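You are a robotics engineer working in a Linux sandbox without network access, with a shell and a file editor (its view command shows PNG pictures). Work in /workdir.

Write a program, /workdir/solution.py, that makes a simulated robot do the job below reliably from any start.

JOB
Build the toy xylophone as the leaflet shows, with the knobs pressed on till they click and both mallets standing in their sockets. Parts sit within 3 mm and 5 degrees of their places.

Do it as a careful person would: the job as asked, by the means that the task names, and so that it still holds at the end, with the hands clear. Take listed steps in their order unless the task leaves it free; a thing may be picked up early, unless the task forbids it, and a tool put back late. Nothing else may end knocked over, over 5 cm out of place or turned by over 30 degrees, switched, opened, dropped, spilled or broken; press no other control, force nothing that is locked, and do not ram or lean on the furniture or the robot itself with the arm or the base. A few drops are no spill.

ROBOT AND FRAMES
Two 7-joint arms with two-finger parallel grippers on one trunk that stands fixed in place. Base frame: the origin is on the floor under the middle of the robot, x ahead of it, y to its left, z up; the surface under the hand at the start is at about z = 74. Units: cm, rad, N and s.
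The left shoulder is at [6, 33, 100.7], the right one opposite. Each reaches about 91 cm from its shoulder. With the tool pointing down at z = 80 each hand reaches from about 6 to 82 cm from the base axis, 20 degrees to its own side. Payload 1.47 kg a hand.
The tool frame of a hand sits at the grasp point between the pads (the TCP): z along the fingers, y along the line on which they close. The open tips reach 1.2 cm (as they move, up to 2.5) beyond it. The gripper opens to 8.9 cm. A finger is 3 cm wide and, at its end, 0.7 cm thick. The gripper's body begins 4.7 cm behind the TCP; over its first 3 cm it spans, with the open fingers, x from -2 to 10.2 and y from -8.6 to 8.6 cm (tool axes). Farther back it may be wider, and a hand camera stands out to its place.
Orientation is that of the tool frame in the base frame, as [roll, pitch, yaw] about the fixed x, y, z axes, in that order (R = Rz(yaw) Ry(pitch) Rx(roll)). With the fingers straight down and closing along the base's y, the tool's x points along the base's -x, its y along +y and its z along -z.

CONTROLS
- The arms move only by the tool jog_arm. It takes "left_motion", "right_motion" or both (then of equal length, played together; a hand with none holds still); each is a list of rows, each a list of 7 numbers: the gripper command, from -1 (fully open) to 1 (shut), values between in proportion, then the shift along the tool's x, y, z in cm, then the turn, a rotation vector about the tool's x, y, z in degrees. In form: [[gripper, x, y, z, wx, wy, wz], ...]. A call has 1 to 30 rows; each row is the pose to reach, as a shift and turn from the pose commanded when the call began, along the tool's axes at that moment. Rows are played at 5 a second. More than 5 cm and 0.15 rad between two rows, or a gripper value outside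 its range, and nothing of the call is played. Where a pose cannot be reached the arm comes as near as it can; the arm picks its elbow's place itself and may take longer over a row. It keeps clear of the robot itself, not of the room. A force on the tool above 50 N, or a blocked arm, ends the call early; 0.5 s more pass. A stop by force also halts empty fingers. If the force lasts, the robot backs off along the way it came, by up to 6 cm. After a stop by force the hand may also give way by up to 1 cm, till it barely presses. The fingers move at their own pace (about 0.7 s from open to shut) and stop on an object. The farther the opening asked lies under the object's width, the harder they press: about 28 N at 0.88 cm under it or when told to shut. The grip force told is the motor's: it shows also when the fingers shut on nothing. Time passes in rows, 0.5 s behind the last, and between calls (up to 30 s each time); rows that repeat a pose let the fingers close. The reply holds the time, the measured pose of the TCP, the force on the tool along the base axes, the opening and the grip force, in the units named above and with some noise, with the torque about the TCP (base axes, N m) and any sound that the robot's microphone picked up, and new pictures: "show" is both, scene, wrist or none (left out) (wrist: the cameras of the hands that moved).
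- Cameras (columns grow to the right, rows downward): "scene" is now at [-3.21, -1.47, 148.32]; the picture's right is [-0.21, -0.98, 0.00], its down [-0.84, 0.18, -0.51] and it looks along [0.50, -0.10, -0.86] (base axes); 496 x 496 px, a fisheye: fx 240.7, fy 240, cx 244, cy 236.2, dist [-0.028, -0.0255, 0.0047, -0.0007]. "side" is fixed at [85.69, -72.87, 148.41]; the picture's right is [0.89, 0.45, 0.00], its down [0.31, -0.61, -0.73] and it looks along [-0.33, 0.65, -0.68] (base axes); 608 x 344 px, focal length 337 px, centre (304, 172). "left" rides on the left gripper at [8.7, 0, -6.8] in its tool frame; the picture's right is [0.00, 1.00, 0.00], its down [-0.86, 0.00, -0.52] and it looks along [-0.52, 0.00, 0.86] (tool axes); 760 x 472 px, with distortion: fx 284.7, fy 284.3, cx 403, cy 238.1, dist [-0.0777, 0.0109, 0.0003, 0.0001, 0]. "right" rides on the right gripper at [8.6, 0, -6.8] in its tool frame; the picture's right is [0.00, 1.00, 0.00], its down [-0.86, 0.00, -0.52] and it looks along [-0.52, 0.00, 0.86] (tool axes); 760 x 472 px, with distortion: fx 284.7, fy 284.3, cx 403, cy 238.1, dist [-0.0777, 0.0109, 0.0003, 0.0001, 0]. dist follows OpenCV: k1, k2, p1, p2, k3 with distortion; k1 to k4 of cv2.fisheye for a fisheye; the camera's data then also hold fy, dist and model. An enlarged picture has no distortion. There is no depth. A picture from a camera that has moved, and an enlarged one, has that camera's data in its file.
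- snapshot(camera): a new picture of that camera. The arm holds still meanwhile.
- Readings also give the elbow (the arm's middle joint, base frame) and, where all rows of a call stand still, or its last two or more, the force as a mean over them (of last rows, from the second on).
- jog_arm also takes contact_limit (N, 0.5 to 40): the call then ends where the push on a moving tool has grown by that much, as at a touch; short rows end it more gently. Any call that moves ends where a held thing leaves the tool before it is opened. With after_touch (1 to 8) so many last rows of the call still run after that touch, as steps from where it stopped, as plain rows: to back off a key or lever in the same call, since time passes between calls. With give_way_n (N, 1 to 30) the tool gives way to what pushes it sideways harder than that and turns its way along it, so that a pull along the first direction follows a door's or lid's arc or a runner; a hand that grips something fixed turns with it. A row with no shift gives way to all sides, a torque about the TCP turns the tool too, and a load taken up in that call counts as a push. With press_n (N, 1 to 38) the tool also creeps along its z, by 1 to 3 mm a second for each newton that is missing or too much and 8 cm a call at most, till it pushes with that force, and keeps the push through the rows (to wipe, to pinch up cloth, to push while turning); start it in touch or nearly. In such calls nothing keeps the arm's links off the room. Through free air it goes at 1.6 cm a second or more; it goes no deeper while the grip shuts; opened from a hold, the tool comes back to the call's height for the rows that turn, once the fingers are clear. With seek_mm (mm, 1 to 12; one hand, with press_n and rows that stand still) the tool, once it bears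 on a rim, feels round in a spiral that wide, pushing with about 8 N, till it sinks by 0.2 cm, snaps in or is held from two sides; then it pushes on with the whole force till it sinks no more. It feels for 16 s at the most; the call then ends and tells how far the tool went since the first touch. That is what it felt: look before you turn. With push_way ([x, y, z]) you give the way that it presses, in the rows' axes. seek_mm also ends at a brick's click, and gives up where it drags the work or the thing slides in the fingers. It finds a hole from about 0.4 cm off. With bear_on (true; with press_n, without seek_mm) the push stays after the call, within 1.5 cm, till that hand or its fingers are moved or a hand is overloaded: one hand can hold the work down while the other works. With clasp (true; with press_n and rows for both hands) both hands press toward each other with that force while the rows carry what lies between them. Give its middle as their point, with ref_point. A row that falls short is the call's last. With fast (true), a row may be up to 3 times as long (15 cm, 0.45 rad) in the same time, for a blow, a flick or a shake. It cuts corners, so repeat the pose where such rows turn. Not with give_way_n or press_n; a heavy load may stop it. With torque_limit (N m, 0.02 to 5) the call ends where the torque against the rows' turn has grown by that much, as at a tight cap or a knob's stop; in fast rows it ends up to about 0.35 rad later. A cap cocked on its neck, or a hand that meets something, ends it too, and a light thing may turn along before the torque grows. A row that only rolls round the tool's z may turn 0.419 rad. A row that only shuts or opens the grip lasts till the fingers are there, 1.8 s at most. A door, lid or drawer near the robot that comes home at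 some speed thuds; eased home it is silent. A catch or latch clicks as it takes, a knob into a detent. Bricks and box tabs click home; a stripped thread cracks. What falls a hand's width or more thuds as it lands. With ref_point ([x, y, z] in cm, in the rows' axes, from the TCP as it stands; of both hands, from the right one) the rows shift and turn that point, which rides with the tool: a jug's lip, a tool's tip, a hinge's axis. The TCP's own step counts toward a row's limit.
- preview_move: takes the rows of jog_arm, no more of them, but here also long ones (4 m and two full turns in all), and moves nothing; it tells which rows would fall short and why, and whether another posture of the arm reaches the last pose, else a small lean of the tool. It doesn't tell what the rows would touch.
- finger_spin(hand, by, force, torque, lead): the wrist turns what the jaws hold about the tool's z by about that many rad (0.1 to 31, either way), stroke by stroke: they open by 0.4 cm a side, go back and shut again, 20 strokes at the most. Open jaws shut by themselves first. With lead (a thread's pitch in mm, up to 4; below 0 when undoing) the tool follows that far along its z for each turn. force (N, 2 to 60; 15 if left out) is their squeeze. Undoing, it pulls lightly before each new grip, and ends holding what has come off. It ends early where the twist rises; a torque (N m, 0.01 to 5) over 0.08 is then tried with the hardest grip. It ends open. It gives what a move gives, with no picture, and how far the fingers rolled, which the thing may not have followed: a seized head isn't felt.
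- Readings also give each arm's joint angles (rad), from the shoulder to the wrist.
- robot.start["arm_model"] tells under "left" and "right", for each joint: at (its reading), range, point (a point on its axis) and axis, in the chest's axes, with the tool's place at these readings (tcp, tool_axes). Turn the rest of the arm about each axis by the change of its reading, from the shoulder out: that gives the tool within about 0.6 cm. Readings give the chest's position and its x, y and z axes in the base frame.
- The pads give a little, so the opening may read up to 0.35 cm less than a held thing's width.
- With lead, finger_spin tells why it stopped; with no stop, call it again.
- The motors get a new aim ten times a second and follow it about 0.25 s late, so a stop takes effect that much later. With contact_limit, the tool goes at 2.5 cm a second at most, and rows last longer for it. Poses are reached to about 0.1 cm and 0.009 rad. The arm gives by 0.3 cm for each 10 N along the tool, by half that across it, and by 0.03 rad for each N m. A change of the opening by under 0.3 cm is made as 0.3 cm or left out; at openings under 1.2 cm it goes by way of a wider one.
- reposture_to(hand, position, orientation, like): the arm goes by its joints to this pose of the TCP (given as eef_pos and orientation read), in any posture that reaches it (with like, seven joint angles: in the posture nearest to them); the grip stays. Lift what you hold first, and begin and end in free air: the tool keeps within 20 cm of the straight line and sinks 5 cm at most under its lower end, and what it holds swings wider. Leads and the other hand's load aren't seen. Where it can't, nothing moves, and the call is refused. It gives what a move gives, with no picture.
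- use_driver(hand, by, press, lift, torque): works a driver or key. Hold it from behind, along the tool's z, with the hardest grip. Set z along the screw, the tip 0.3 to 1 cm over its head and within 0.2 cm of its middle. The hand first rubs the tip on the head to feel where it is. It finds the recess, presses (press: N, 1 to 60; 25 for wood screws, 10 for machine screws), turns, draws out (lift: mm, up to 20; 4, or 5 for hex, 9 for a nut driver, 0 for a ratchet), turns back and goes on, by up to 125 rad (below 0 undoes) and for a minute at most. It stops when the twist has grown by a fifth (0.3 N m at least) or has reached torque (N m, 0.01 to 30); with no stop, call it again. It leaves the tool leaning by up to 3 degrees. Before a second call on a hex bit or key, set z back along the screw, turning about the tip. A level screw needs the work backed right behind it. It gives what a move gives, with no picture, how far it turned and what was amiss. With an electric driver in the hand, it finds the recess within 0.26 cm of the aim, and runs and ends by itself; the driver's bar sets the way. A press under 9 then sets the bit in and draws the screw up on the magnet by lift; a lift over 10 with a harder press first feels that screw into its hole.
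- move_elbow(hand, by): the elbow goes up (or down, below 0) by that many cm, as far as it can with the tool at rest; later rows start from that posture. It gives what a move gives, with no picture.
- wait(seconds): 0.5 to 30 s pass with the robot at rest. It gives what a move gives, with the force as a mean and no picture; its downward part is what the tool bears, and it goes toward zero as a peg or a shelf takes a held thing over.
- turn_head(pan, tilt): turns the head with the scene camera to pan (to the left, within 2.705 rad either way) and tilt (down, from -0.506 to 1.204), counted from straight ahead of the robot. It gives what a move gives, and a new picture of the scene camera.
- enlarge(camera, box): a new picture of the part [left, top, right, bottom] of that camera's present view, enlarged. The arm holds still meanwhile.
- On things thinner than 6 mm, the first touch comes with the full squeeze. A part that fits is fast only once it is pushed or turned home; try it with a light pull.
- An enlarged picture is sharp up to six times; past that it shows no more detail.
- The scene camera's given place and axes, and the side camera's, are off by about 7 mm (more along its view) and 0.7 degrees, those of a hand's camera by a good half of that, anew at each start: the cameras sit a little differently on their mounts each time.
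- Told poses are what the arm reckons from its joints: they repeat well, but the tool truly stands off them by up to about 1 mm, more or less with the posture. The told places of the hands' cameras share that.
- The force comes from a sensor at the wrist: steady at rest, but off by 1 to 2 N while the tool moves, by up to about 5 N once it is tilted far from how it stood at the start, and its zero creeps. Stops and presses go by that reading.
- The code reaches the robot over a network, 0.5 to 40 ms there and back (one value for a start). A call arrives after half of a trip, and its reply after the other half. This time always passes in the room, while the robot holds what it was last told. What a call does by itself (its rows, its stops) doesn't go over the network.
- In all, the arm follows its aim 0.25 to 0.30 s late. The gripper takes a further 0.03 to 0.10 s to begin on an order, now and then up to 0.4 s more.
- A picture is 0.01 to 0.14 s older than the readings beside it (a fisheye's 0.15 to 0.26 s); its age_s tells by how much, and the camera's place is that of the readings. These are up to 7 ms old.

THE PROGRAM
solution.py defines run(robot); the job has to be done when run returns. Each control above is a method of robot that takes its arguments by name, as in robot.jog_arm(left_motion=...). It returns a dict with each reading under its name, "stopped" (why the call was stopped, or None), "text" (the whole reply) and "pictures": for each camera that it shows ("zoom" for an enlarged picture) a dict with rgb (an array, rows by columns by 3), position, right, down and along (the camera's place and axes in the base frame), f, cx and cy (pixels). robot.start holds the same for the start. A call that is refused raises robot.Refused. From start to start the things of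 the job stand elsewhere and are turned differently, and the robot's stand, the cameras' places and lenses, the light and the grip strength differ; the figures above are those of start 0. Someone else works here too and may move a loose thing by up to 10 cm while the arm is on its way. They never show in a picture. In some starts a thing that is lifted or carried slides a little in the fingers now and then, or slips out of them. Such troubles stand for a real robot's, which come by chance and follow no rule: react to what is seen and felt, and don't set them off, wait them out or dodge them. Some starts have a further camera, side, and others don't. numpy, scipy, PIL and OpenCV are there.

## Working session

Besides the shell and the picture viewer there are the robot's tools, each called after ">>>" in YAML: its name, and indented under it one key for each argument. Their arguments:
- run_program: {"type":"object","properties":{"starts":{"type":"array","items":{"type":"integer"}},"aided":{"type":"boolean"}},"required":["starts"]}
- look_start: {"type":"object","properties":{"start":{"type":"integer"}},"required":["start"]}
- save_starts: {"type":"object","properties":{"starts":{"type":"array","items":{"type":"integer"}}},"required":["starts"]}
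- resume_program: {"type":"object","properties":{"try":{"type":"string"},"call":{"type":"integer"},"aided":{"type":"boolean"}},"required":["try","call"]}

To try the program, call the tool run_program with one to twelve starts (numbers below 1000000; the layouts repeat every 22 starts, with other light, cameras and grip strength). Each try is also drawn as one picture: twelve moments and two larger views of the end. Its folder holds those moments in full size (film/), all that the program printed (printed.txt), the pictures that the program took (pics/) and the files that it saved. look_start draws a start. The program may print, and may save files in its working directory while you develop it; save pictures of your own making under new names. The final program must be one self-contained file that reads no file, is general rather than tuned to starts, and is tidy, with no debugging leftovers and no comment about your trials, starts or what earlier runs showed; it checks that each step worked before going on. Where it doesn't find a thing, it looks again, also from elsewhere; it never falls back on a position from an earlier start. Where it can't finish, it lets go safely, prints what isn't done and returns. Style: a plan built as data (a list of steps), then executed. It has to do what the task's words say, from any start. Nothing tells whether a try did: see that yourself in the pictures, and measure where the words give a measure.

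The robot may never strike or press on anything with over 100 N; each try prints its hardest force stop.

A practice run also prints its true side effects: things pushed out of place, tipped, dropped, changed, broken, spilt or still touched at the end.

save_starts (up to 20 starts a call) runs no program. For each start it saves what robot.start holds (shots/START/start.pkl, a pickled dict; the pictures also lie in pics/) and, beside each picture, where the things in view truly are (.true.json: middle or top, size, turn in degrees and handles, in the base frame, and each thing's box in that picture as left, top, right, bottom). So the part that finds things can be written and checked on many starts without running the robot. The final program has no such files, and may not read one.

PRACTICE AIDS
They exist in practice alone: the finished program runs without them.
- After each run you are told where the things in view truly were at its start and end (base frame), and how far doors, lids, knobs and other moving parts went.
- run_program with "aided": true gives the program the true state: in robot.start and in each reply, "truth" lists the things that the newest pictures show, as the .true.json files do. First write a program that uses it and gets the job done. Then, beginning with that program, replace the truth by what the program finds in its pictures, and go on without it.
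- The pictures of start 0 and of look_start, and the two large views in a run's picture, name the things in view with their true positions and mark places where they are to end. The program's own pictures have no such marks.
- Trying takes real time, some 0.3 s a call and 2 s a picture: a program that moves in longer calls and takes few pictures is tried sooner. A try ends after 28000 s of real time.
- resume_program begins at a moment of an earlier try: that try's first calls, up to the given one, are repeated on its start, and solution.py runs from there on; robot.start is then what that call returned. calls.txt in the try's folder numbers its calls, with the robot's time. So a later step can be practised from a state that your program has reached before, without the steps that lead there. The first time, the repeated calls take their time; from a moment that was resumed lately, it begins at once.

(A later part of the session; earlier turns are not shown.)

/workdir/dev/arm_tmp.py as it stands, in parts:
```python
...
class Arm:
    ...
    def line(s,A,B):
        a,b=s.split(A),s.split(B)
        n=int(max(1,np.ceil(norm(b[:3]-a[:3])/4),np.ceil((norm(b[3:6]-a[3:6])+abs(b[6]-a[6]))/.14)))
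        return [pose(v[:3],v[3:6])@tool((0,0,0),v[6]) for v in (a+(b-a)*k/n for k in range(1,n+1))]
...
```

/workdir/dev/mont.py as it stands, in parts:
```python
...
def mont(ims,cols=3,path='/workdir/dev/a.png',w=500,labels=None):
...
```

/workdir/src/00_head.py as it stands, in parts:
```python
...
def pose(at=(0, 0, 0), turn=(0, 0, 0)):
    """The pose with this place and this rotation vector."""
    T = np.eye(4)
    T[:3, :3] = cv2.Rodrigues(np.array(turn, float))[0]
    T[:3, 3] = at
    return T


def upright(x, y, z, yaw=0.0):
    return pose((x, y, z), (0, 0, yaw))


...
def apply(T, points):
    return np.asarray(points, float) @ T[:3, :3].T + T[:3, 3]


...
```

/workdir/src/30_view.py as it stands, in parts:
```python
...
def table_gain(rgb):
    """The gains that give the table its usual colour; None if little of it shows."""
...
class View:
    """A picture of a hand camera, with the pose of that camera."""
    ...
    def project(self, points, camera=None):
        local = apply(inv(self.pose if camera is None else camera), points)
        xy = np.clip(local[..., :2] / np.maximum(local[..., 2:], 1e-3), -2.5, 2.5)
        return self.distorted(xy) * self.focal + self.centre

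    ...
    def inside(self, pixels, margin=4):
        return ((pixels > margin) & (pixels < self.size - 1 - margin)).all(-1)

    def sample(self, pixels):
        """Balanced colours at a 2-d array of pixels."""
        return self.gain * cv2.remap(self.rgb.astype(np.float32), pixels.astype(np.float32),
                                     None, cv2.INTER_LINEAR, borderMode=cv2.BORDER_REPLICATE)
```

```bash
cd /workdir && cat dev/arm_tmp.py dev/iktest.py dev/mont.py; cat dev/measure.py
```

```text
import pickle,time
def tool(at,yaw,pitch=0,roll=0):
    """Camera side toward yaw; pitch>0 swings the tips toward the camera side."""
    return upright(*at,yaw)@pose(turn=(np.pi,0,0))@pose(turn=(0,pitch,0))@pose(turn=(roll,0,0))
def wrap(a): return (a+np.pi)%(2*np.pi)-np.pi
class Arm:
    def __init__(s,robot,side,st):
        s.robot,s.side,s.st=robot,side,st;s.grip=-1;s.shoulder=np.array([6,33 if side=='left' else -33,100.7])
        s.aim=s.measured()
    def measured(s):
        d=s.st['last'];T=pose(d[s.side+'_eef_pos']);T[:3,:3]=Rotation.from_euler('xyz',d[s.side+'_orientation']).as_matrix();return T
    def split(s,T):
        z=T[:3,2];ax=np.cross(-UP,z);swing=unit(ax)*np.arccos(np.clip(-z[2],-1,1))
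        yaw=yaw_of(pose(turn=-swing)@T);w=T[:3,3]-24.7*z-s.shoulder;az=np.arctan2(w[1],w[0])
        return np.r_[T[:3,3],swing,az+wrap(yaw-az)]
    def line(s,A,B):
        a,b=s.split(A),s.split(B)
        n=int(max(1,np.ceil(norm(b[:3]-a[:3])/4),np.ceil((norm(b[3:6]-a[3:6])+abs(b[6]-a[6]))/.14)))
        return [pose(v[:3],v[3:6])@tool((0,0,0),v[6]) for v in (a+(b-a)*k/n for k in range(1,n+1))]
    def play(s,Ts,**kw):
        for i in range(0,len(Ts),30):
            rows=[[s.grip,*(twist(inv(s.aim)@T)*[1,1,1,1/DEG,1/DEG,1/DEG])] for T in Ts[i:i+30]]
            o=s.robot.jog_arm(**{s.side+'_motion':rows},**(kw if i+30>=len(Ts) else {}));s.st['last']=o;s.aim=Ts[i:i+30][-1]
            d,a=apart(s.aim,s.measured())
            if o['stopped'] or d>.3 or a>.03:
                print('off',s.side,round(d,2),round(a,3),o['stopped'],[l for l in o['text'].split('\n') if ':' not in l or 'short' in l],o[s.side+'_joint angles']);s.aim=s.measured()
        return o
    def go(s,T,hold=2,**kw): return s.play(s.line(s.aim,T)+[T]*hold,**kw)
def cam_at(at,yaw,el):
    T=tool((0,0,0),yaw,(31-el)*DEG);return shifted(T,np.array(at)-apply(T,[8.65,0,-6.75]))
exec(open('src/00_head.py').read()+open('dev/arm_tmp.py').read())
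np.set_printoptions(precision=3,suppress=True,linewidth=200)
def fk(m,q):
    T=pose((0,0,100.7));P=[];A=[]
    for p,a,q0,qq in zip(m['point'],m['axis'],m['at'],q):
        p=np.array(p);a=np.array(a);P.append(apply(T,p));A.append(T[:3,:3]@a)
        D=pose(turn=a*(qq-q0));D[:3,3]=p-D[:3,:3]@p;T=T@D
    E=pose(m['tcp']);E[:3,:3]=np.array(m['tool_axes']).T
    return np.array(P),np.array(A),T@E
def ik(m,q,G,W):
    for _ in range(6):
        P,A,T=fk(m,q);e=np.r_[(G[:3,3]-T[:3,3])/100,rotvec(G[:3,:3]@T[:3,:3].T)]
        J=np.r_[np.cross(A,T[:3,3]-P).T/100,A.T]*W
        q=q+W*(J.T@np.linalg.solve(J@J.T+1e-5*np.eye(6),e))
    return q
for st in(0,3):
    s=pickle.load(open(f'shots/{st}/start.pkl','rb'));log=pickle.load(open(f'runs/007_start{st}/log.pkl','rb'))
    for a,b in zip(log,log[1:]):
        if a['side']!=b['side']:continue
        A=Arm(None,a['side'],{'last':s});m=s['arm_model'][a['side']];q=np.array(a['q'])
        for T in A.line(a['aim'],b['aim']): q=ik(m,q,T,np.ones(7))
        print(st,a['side'],q-b['q'],'fk err',fk(m,b['q'])[2][:3,3]-b['eef'][:3,3], 'elbow',fk(m,b['q'])[0][3])
print()
m=s['arm_model']['left']
for q in([0.71,-0.862,-0.499,2.649,-0.733,0.935,0.829],[0.932,-0.429,-0.724,2.372,-0.539,0.749,0.908],[0.613,-0.497,-0.613,2.438,-0.459,0.632,0.333]):
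    P,A,T=fk(m,q);print(P[[2,3,5]].ravel(),A[3],A[4],T[:3,3])
import numpy as np,cv2
def mont(ims,cols=3,path='/workdir/dev/a.png',w=500,labels=None):
    out=[]
    for k,im in enumerate(ims):
        h=int(w*472/760);s=min(w/im.shape[1],h/im.shape[0])
        r=cv2.resize(im,None,fx=s,fy=s,interpolation=cv2.INTER_AREA if s<1 else cv2.INTER_CUBIC);c=np.zeros((h,w,3),np.uint8);c[:min(h,r.shape[0]),:min(w,r.shape[1])]=r[:h,:w]
        if labels: cv2.putText(c,str(labels[k]),(3,16),0,.55,(255,255,0),2)
        out.append(c)
    while len(out)%cols: out.append(out[0]*0)
    cv2.imwrite(path,np.vstack([np.hstack(out[i:i+cols]) for i in range(0,len(out),cols)])[:,:,::-1])
import pickle,sys
exec(open('src/00_head.py').read()+open('src/10_solid.py').read()+'PIXEL_MIDDLE=0.0\n'+open('src/30_view.py').read()+open('src/35_match.py').read())
sys.path.insert(0,'dev');from mont import mont
np.set_printoptions(precision=3,suppress=True,linewidth=200)
G=dict(bz=.3,bx0=-16.7,bx1=16.7,bw0=7.05,bw1=4.4,br=1.2,bh=1.55,px0=-14.55,px1=11.15,py0=4.4,py1=2.6,pr=.28,ph=6.5,pc=.5,pt=.11,sx=14.8,sy=2.,sr=.95,sh=4.15,
 rl=13.85,rb=11.9,rw=.7,rh=2.9,rm=1.15,fw=.5,fh=1.3,pp=2.8,pir=.2,pih=2.7,hx=12.85,hr=.35,kl=13.85,kw=.7,kh=1.,khx=12.85,khr=.35,
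 bl=7.5,bw=1.2,bt=1.,bhx=4.14,bhr=.28,nr=.9,nh=1.7,nc=1.1,nt=.2,mr=1.1,msr=.3,hl=4.5,hw=2.6,hh=4.)
def models(g):
    class O:pass
    o=O();o.__dict__.update(g);g=o
    sl=(g.bw0-g.bw1)/(g.bx1-g.bx0);q=np.hypot(1,sl);pts=[]
    for x in(g.bx0+g.br,g.bx1-g.br):
        y=g.bw0-sl*(x-g.bx0)-g.br*q
        for sg in(-1,1):
            for a in np.arange(0,2*np.pi,np.pi/16)-sg*np.arctan(sl)*0:
                for r,z in((g.br-.05,g.bz),(g.br,g.bz+.05),(g.br,g.bh-.05),(g.br-.05,g.bh)): pts.append((x+r*np.cos(a),sg*y+r*np.sin(a),z))
    base=[Solid('wood',pts)]
    for sg in(-1,1):
        for x,y in((g.px0,g.py0),(g.px1,g.py1)): base.append(lathe('steel',x,sg*y,[(g.pr,g.bh),(g.pr,g.ph-g.pc),(g.pt,g.ph)]))
        base.append(lathe('wood',g.sx,sg*g.sy,[(g.sr,g.bh),(g.sr,g.sh)]))
    rail=[box('brown',(-g.rb,g.rb),(-g.rw,g.rw),(0,g.rm)),box('white',(-g.rb,g.rb),(-g.fw,g.fw),(g.rm,g.fh))]
    for sg in(-1,1): rail+=[box('brown',(sg*g.rb,sg*g.rl),(-g.rw,g.rw),(0,g.rh)),lathe('black',sg*g.hx,0,[(g.hr,g.rh-.01),(g.hr,g.rh+.003)])]
    for k in range(8): rail.append(lathe('steel',(k-3.5)*g.pp,0,[(g.pir,g.fh),(g.pir,g.pih-.35),(.08,g.pih)],12))
    keeper=[box('white',(-g.kl,g.kl),(-g.kw,g.kw),(0,g.kh))]+[lathe('black',sg*g.khx,0,[(g.khr,g.kh-.01),(g.khr,g.kh+.003)]) for sg in(-1,1)]
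    bar=[box('red',(-g.bl,g.bl),(-g.bw,g.bw),(0,g.bt))]+[lathe('black',sg*g.bhx,0,[(g.bhr,g.bt-.01),(g.bhr,g.bt+.003)]) for sg in(-1,1)]
    knob=[lathe('black',0,0,[(g.nr,0)]+[(g.nt+(g.nr-g.nt)*np.cos(a),g.nc+(g.nh-g.nc)*np.sin(a)) for a in np.linspace(0,np.pi/2,6)])]
    mallet=[lathe('red',0,0,[(max(.01,g.mr*np.cos(a)),13.9+g.mr*np.sin(a)) for a in np.linspace(-np.pi/2,np.pi/2,15)]),lathe('wood',0,0,[(g.msr,0),(g.msr,13)])]
    holder=[box('brown',(-g.hl,g.hl),(-g.hw,g.hw),(0,g.hh))]
    return dict(base=base,rail=rail,keeper=keeper,bar=bar,knob=knob,mallet=mallet,holder=holder)
parts=[('base',45.3,-2.7,-156),('rail',69.1,14.4,-94),('keeper',74.4,13.1,-89),('bar',40.5,18.9,4),('knob',59.9,18,0),('rail',70.7,-19.7,-91),('keeper',75.8,-19,-93),('mallet',67.4,-39.3,0),('mallet',72.9,-38.7,0),('holder',70.1,-39,6)]
Ts=[upright(x,y,74+.5*(k=='mallet'),a*DEG) for k,x,y,a in parts]
log=pickle.load(open('runs/006_start0/log.pkl','rb'))
mount={'left':pose([0.326,-0.007,-0.61],np.radians([0.026,-0.116,-0.185])),'right':pose([-.34,-.08,-.16],np.radians([.11,-.3,0]))}
NOM=np.eye(4);NOM[:3,:3]=Rotation.from_euler('y',-31.1,degrees=True).as_matrix()@np.array([[0,-1,0],[1,0,0],[0,0,1.]]);NOM[:3,3]=8.65,0,-6.75
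hand=[box('hand',(-1.9,1.9),(s*4.2,s*7),(-3.5,1.5)) for s in(-1,1)]+[box('hand',(-2.2,2.2),(s*3,s*9),(-7,-2.2)) for s in(-1,1)]+[box('hand',(-2,4.3),(-6,6),(-8,-4.9))]
views=[];grp=[];gi=-1
for tag,h,p in log:
    if 'dist' in p: gain=table_gain(p['rgb']);gi+=1
    v=View(p,gain,mount[h]);v.hand=h;v.g=gi;v.own=[(v.told@inv(NOM),hand)];v.zoom='dist' not in p;views.append(v)
G['kw']=.7;keys=list(G);ng=gi+1
x=np.zeros(len(keys)+6*len(Ts)+12+6*ng+4)
oP=len(keys);oM=oP+6*len(Ts);oV=oM+12;oC=oV+6*ng
sig=np.r_[np.full(len(keys),.3),np.concatenate([[1,1,.3,.02,.02,.01] if p[0]=='mallet' else [1,1,.03,.002,.002,.05] for p in parts]),np.tile([.6,.6,.6,.01,.01,.01],2),np.tile([.02]*3+[.0004]*3,ng),[1,1,1,1]]
for k,s in dict(kw=.01,bh=.2,ph=.03,rh=.03,kh=.02,bt=.02,nh=.03).items(): sig[keys.index(k)]=s
sig[keys.index('bx1')]=.002
def state(x):
    T=[Ts[i]@pose(x[oP+6*i:oP+6*i+3],x[oP+6*i+3:oP+6*i+6]) for i in range(len(Ts))]
    cams=[]
    for v in views:
        m=x[oM+6*(v.hand=='right'):][:6];d=x[oV+6*v.g:][:6]
        cams.append(v.told@mount[v.hand]@pose(m[:3]+d[:3],m[3:]+d[3:]))
    return T,cams
def bary(sols,P):
    # express points as (solid, vertex a, vertex b, share) so they follow parameter changes
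    out=np.zeros((len(P),4));best=np.full(len(P),9.)
    for si,s in enumerate(sols):
        e=s.edges;d=e[:,1]-e[:,0]
        near=np.nonzero(norm(P-s.centre,1)<s.radius+.01)[0]
        if not len(near):continue
        t=np.clip(np.einsum('nek,ek->ne',P[near,None]-e[:,0],d)/(d*d).sum(1),0,1)
        r=norm(P[near,None]-e[:,0]-t[...,None]*d,2);k=r.argmin(1);rr=r[np.arange(len(near)),k]
        for n,kk,q,tt in zip(near,k,rr,t[np.arange(len(near)),k]):
            if q<best[n]: best[n]=q;out[n]=si,norm(s.points-e[kk,0],1).argmin(),norm(s.points-e[kk,1],1).argmin(),tt
    return out
for it,reach in enumerate([8,5,4,3,2,2]):
    g={k:G[k]+x[i] for i,k in enumerate(keys)};M=models(g);T,cams=state(x);obs=[]
    for vi,v in enumerate(views):
        v.pose=cams[vi]
        for i,p in enumerate(parts):
            if norm(T[i][:3,3]-v.eye)>48: continue
            m=match(v,T[i],M[p[0]],[(T[j],M[parts[j][0]]) for j in range(len(parts)) if j!=i],reach*(2 if v.zoom else 1)*(1.5 if v.hand=='right' else 1),6)
            if len(m.points)>5:
                b=bary(M[p[0]],m.points);off=np.cumsum([0]+[len(s.points) for s in M[p[0]]]);si=b[:,0].astype(int)
                obs.append((vi,i,m,off[si]+b[:,1].astype(int),off[si]+b[:,2].astype(int),b[:,3:]))
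    def verts(x):
        M=models({k:G[k]+x[i] for i,k in enumerate(keys)});return {k:np.concatenate([s.points for s in v]) for k,v in M.items()}
    def f(x,V):
        T,cams=state(x);r=[]
        for vi,i,m,a,b,t in obs:
            W=V[parts[i][0]];m.points=W[a]*(1-t)+W[b]*t;v=views[vi]
            r.append(m.errors(T[i],cams[vi])+m.normals@x[oC+2*v.zoom:][:2])
        return np.concatenate(r)
    V=verts(x);r=f(x,V);J=np.zeros((len(r),len(x)),np.float32)
    for k in range(len(x)):
        y=x.copy();y[k]+=1e-4;J[:,k]=(f(y,verts(y) if k<oP else V)-r)/1e-4
    w0=np.concatenate([o[2].weights*(.6 if views[o[0]].zoom else 1) for o in obs]);dx=np.zeros(len(x))
    for c in np.geomspace(reach,max(.5,reach/6),8):
        e=r+J@dx;w=w0**2/(1+(e/c)**2)**2/1.**2
        H=(J.T@(J*w[:,None]))+np.diag(sig**-2.);dx=-np.linalg.solve(H,J.T@(w*r)+x/sig**2)
    x+=dx;print(it,len(r),'med',np.median(abs(r+J@dx)))
sd=np.sqrt(np.diag(np.linalg.inv(H)))
print('; '.join(f'{k} {G[k]+x[i]:.3f}±{sd[i]:.3f}' for i,k in enumerate(keys)))
T,cams=state(x)
for p,t in zip(parts,T):print(p[0],t[:3,3],np.degrees(rotvec(t)))
for h in(0,1):print('mount',twist(mount[['left','right'][h]]@pose(x[oM+6*h:][:3],x[oM+6*h+3:][:3]))*[1,1,1,57.3,57.3,57.3],sd[oM+6*h:][:6]*[1,1,1,57.3,57.3,57.3])
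print('pp',x[oC:],sd[oC:]);print('view sd',x[oV:oC].reshape(-1,6).std(0))
ims=[];ids=[9,13,15,19,23,36,21,47,22]
for vi in ids:
    im=views[vi].rgb.copy()
    for o in obs:
        if o[0]==vi:
            o[2].points=verts(x)[parts[o[1]][0]][o[3]]*(1-o[5])+verts(x)[parts[o[1]][0]][o[4]]*o[5]
            for q,e in zip(views[vi].project(apply(T[o[1]],o[2].points),cams[vi]),o[2].errors(T[o[1]],cams[vi])): cv2.circle(im,(int(q[0]),int(q[1])),2,(0,0,255) if abs(e)<1 else (255,0,0),-1)
    ims.append(im)
mont(ims,labels=ids)
```

```bash
cd /workdir && cat solution.py | tail -40; python3 -c "
import pickle,sys
sys.path.insert(0,'dev')
from mont import mont
log=pickle.load(open('runs/009_start0/log.pkl','rb'))
print([ (l[0],l[3]) for l in log])
mont([l[1]['rgb'] for l in log],cols=3,w=600,labels=[str(l[0])+' '+str(l[3]) for l in log])
"
```

```text
        n=int(max(1,np.ceil(norm(b[:3]-a[:3])/4),np.ceil((norm(b[3:6]-a[3:6])+abs(b[6]-a[6]))/.14)))
        return [pose(v[:3],v[3:6])@tool((0,0,0),v[6]) for v in (a+(b-a)*k/n for k in range(1,n+1))]
    def play(s,Ts,**kw):
        for i in range(0,len(Ts),30):
            rows=[[s.grip,*(twist(inv(s.aim)@T)*[1,1,1,1/DEG,1/DEG,1/DEG])] for T in Ts[i:i+30]]
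            o=s.robot.jog_arm(**{s.side+'_motion':rows},**(kw if i+30>=len(Ts) else {}));s.st['last']=o;s.aim=Ts[i:i+30][-1]
            d,a=apart(s.aim,s.measured())
            if o['stopped'] or d>.3 or a>.03:
                print('off',s.side,round(d,2),round(a,3),o['stopped'],[l for l in o['text'].split('\n') if ':' not in l or 'short' in l],o[s.side+'_joint angles']);s.aim=s.measured()
        return o
    def go(s,T,hold=2,**kw): return s.play(s.line(s.aim,T)+[T]*hold,**kw)
def cam_at(at,yaw,el):
    T=tool((0,0,0),yaw,(31-el)*DEG);return shifted(T,np.array(at)-apply(T,[8.65,0,-6.75]))
def run(robot):
    st={'last':robot.start};L=Arm(robot,'left',st);R=Arm(robot,'right',st);log=[]
    def rep(A,T,like):
        t=st['last']['time_s']
        o=robot.reposture_to(hand=A.side,position=list(T[:3,3]),orientation=list(Rotation.from_matrix(T[:3,:3]).as_euler('xyz')),like=like);st['last']=o
        print('rep',round(o['time_s']-t,1),o['stopped'],o[A.side+'_joint angles'],twist(inv(T)@A.measured()).round(3),[k for k in o if not k.startswith(('left_','right_'))]);A.aim=T
    rep(L,tool((31,33,100),0),[0,-.5,0,2.5,0,1.1,0])
    rep(R,tool((31,-40,100),0),[0,-.5,0,2.5,0,1.1,0])
    for x in(77.4,77.8,78.1,78.4,78.7):
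        print(x,robot.preview_move(left_motion=[[-1,*twist(inv(L.aim)@tool((x,33,76),0))]])['text'])
    L.go(tool((55,10,92),0))
    R.go(cam_at((55,-26,100),-90*DEG,85))
    def shot(tag):
        o=robot.snapshot(camera='right');log.append((tag,o['pictures']['right'],L.measured(),st['last']['left_finger_gap'],st['last']['left_joint angles']))
        o=robot.enlarge(camera='right',box=[250,60,560,330]);log.append((tag,o['pictures']['zoom'],L.measured(),st['last']['left_finger_gap'],st['last']['left_joint angles']))
    L.grip=.45;L.go(tool((55,10,92),0),4);shot('side')
    for g in(.45,-1,0,1):
        L.grip=g;L.go(tool((55,10,92),90*DEG),5);shot('front')
    R.go(tool((40,-35,100),0))
    L.grip=1
    for pitch in (0,30):
        L.go(tool((45,30,90),0,pitch*DEG));L.go(tool((45,30,78),0,pitch*DEG))
        o=L.go(tool((45,30,75),0,pitch*DEG),0,contact_limit=3);print(o['stopped'],o['left_eef_pos'],o['left_contact_force'])
        o=robot.wait(seconds=.5);st['last']=o;print(o['left_eef_pos'],o['left_contact_force'],o['left_finger_gap'])
        L.go(tool((45,30,80),0,pitch*DEG))
    print(o['text'])
    pickle.dump(log,open('log.pkl','wb'))
[('side', 2.48), ('side', 2.48), ('front', 2.48), ('front', 2.48), ('front', 8.88), ('front', 8.88), ('front', 4.43), ('front', 4.43), ('front', 0.0), ('front', 0.0)]
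```

View /workdir/dev/a.png

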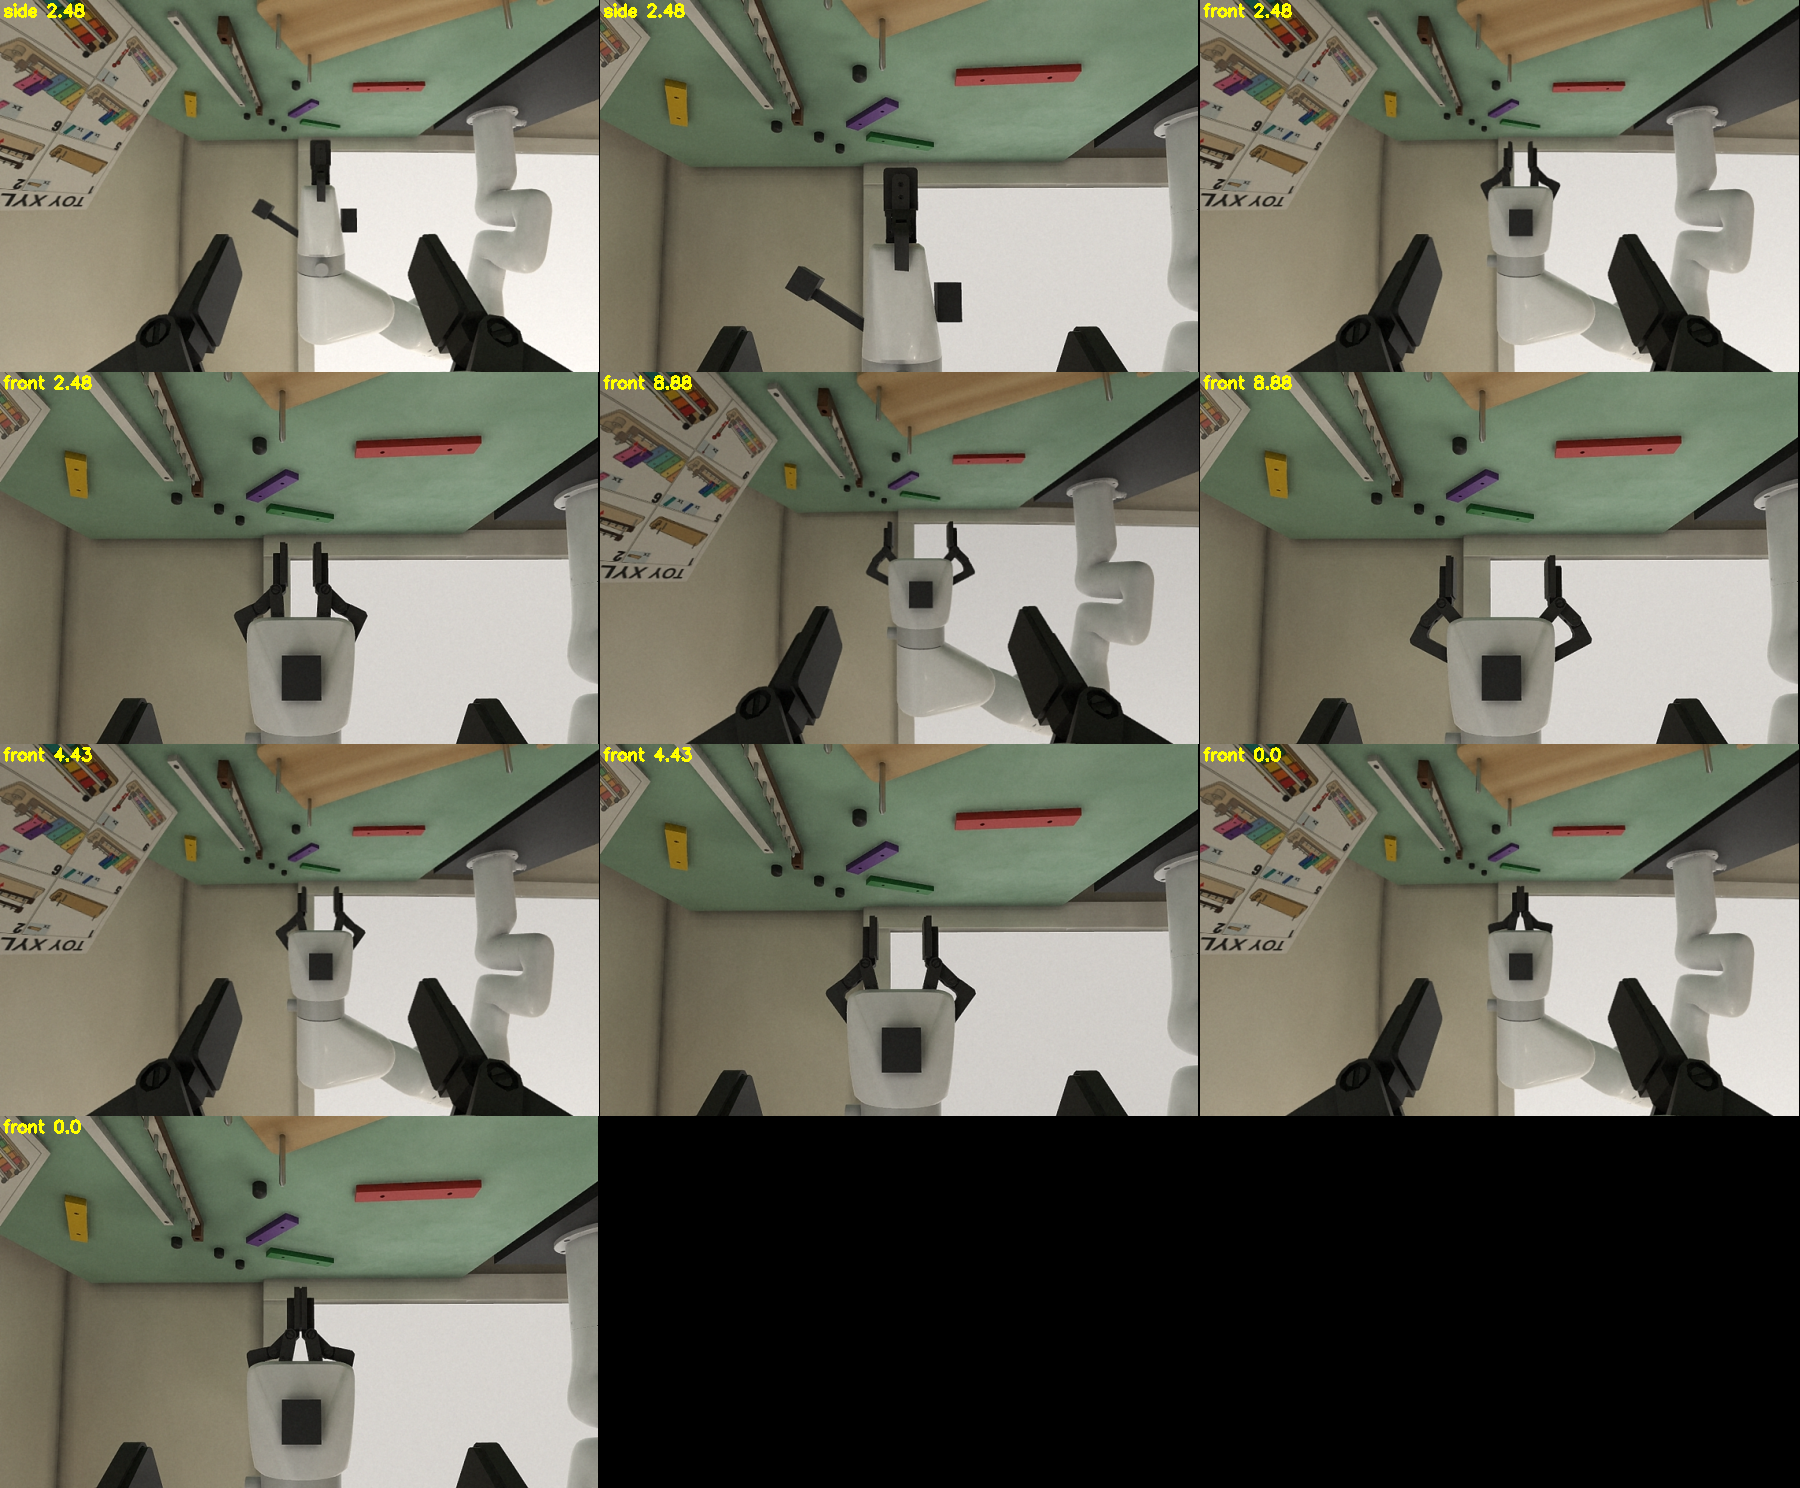

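View /workdir/start0/pics/000_scene.png

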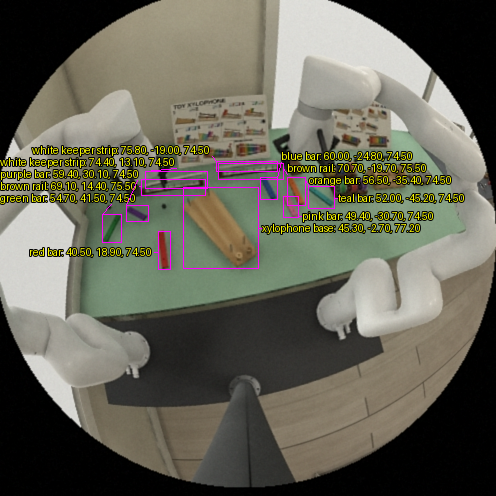

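```bash
cd /workdir && cat > dev/handm.py <<'E'
import pickle,sys
exec(open('src/00_head.py').read()+open('src/10_solid.py').read()+open('src/30_view.py').read())
log=pickle.load(open('runs/009_start0/log.pkl','rb'))
M=pose([-.34,-.05,-.14],np.radians([.12,-.28,.01]))
ims=[];S=22
for i in (1,3,5,9):
    tag,p,T,gap,q=log[i];v=View(p,np.ones(3,np.float32)*1.6,M)
    a,z=np.meshgrid(np.arange(-10,12,1/S),np.arange(-18,4,1/S))
    P=np.stack([a,0*a,z] if tag=='side' else [0*a,a,z],-1)
    im=np.clip(v.sample(v.project(apply(T,P.reshape(-1,3))).reshape(*a.shape,2)),0,255).astype(np.uint8).copy()
    for k in range(-10,12):
        cv2.line(im,((k+10)*S,0),((k+10)*S,999),(255,0,0) if k%5==0 else (120,160,255),1) if k%1==0 else 0
        if k%2==0: cv2.putText(im,str(k),((k+10)*S,10),0,.35,(0,0,255),1)
    for k in range(-18,4):
        cv2.line(im,(0,(k+18)*S),(999,(k+18)*S),(255,0,0) if k%5==0 else (120,160,255),1)
        cv2.putText(im,str(k),(0,(k+18)*S),0,.35,(0,0,255),1)
    ims.append(im)
im=np.vstack([np.hstack(ims[:2]),np.hstack(ims[2:])])
cv2.imwrite('dev/a.png',cv2.resize(im,None,fx=1.4,fy=1.4)[:,:,::-1])
# whole arm
tag,p,T,gap,q=log[0];v=View(p,np.ones(3,np.float32)*1.3,M);S=12
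a,z=np.meshgrid(np.arange(-30,15,1/S),np.arange(-40,4,1/S));P=np.stack([a,0*a,z],-1)
im=np.clip(v.sample(v.project(apply(T,P.reshape(-1,3))).reshape(*a.shape,2)),0,255).astype(np.uint8).copy()
for k in range(-30,15,5): cv2.line(im,((k+30)*S,0),((k+30)*S,999),(255,0,0),1)
for k in range(-40,4,5): cv2.line(im,(0,(k+40)*S),(999,(k+40)*S),(255,0,0),1)
cv2.imwrite('dev/b.png',im[:,:,::-1])
s=pickle.load(open('shots/0/start.pkl','rb'));print(s['arm_model'])
E
python3 dev/handm.py
```

```text
{'left': {'at': [0.69761, -0.21363, -0.23353, 2.07956, -0.05079, 1.272, -2.65569], 'range': [[-3.05433, 3.05433], [-2.02458, 2.05949], [-3.05433, 3.05433], [-0.05236, 3.15905], [-3.05433, 3.05433], [-1.65806, 3.10669], [-3.05433, 3.05433]], 'point': [[6.0, 33.0, 0.0], [6.0, 33.0, 0.0], [1.24, 36.99, 28.63], [5.84, 34.72, 29.72], [37.01, 18.76, 26.98], [37.01, 18.76, 26.98], [43.72, 15.23, 17.27]], 'axis': [[0.0, 0.0, -1.0], [0.6424, 0.7663, 0.0], [0.1625, -0.1362, -0.9773], [0.4517, 0.8908, -0.0491], [-0.8453, 0.4449, 0.2958], [0.4656, 0.885, -0.0006], [0.0015, -0.0001, 1.0]], 'slides': [False, False, False, False, False, False, False], 'tcp': [43.7, 15.23, 2.29], 'tool_axes': [[-1.0, -0.0016, 0.0015], [-0.0016, 1.0, 0.0001], [-0.0015, 0.0001, -1.0]]}, 'right': {'at': [1.29957, -0.7463, -0.72379, 2.15897, -0.46845, 1.5865, -2.42705], 'range': [[-3.05433, 3.05433], [-2.02458, 2.05949], [-3.05433, 3.05433], [-0.05236, 3.15905], [-3.05433, 3.05433], [-1.65806, 3.10669], [-3.05433, 3.05433]], 'point': [[6.0, -33.0, 0.0], [6.0, -33.0, 0.0], [0.67, -52.17, 21.51], [4.79, -50.31, 24.18], [32.84, -30.54, 31.64], [32.84, -30.54, 31.64], [38.58, -25.56, 21.95]], 'axis': [[0.0, 0.0, 1.0], [-0.9635, 0.2679, 0.0], [-0.1819, -0.6541, 0.7342], [-0.5916, 0.6692, 0.4496], [0.7543, 0.6563, 0.0158], [-0.6564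, 0.7544, -0.0021], [0.0014, -0.0015, -1.0]], 'slides': [False, False, False, False, False, False, False], 'tcp': [38.6, -25.58, 6.97], 'tool_axes': [[-1.0, -0.0014, -0.0014], [-0.0014, 1.0, -0.0015], [0.0014, -0.0015, -1.0]]}}
```

View /workdir/dev/a.png

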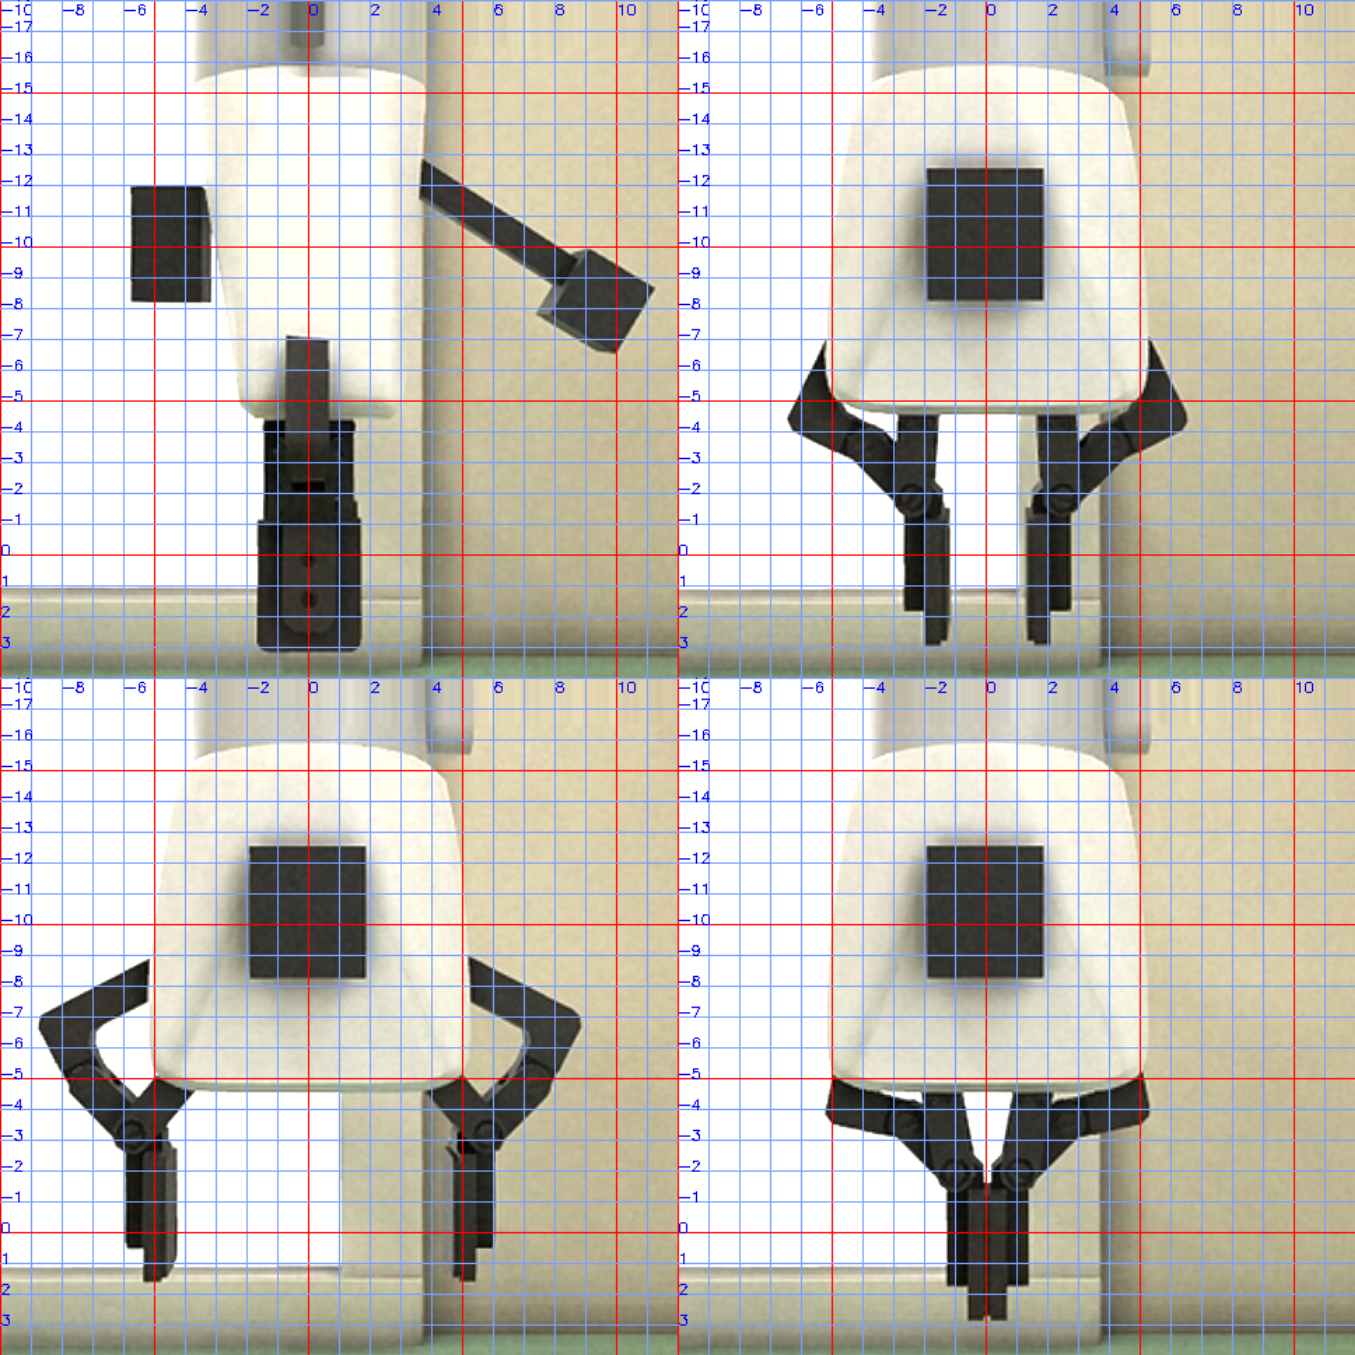

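```bash
cd /workdir
cat > dev/leaf.py <<'E'
import pickle,sys
exec(open('src/00_head.py').read()+open('src/10_solid.py').read()+open('src/30_view.py').read())
from scipy.optimize import minimize
np.set_printoptions(precision=2,suppress=True,linewidth=200)
log=pickle.load(open('runs/008_start0/log.pkl','rb'))
M={'left':pose([0.328,0.004,-0.629],np.radians([0.03,-0.12,-0.19])),'right':pose([-.34,-.05,-.14],np.radians([.12,-.28,.01]))}
V=[View(l['pic'],table_gain(l['pic']['rgb']),M[l['side']]) for l in log]
for i,v in enumerate(V):print(i,log[i]['side'],v.eye)
def rect(v,p,u,w):
    T=upright(p[0],0,74,p[1])@pose(turn=(0,p[2],0));U,W=np.meshgrid(u,w)
    px=v.project(apply(T,np.stack([0*U,U,W],-1).reshape(-1,3))).reshape(*U.shape,2)
    return v.sample(px),v.inside(px)
def cost(p,a,b):
    u=np.arange(-12,10,.2);w=np.arange(1,15,.2)
    (A,ia),(B,ib)=rect(V[a],p,u,w),rect(V[b],p,u,w);k=ia&ib
    if k.mean()<.3:return 1
    A=cv2.GaussianBlur(A,(0,0),1.5)[k].ravel();B=cv2.GaussianBlur(B,(0,0),1.5)[k].ravel();return -np.corrcoef(A,B)[0,1]
a,b=2,3
best=min(((cost((x,yw,l),a,b),x,yw,l) for x in np.arange(78,85,1) for yw in(-.1,0,.1) for l in np.arange(.1,1,.07)))
r=minimize(cost,best[1:],args=(a,b),method='Nelder-Mead');print(best,r.x,np.degrees(r.x[1:]),r.fun)
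ims=[np.clip(rect(V[i],r.x,np.arange(30,-30,-.1),np.arange(36,-4,-.1))[0],0,255).astype(np.uint8).copy() for i in(a,b)]
for im in ims:
    for k in range(0,600,50):cv2.line(im,(k,0),(k,400),(255,0,0),1)
    for k in range(10,400,50):cv2.line(im,(0,k),(600,k),(255,0,0),1)
cv2.imwrite('dev/b.png',np.hstack(ims)[:,:,::-1])
E
python3 dev/leaf.py; python3 dev/ortho1.py 008 2 4 6 9 10 5
```

```text
0 right [ 56.12 -35.76 113.99]
1 left [ 56.05  35.69 114.67]
2 left [ 78.02  35.69 113.61]
3 left [ 73.92   3.65 113.59]
4 left [ 47.86   3.71 112.64]
5 left [43.15 -4.27 98.31]
6 left [58.73 -4.75 98.33]
7 left [51.4   9.01 98.27]
8 right [ 78.15 -35.72 113.02]
9 right [ 74.06  -3.74 113.06]
10 right [ 47.89  -3.77 112.06]
11 right [43.31  4.04 97.8 ]
12 right [58.5   4.59 97.78]
13 right [51.41 -8.85 97.73]
(np.float64(-0.9666914113842996), np.int64(80), -0.1, np.float64(0.52)) [80.12 -0.05  0.53] [-3.04 30.52] -0.9939983476816362
```

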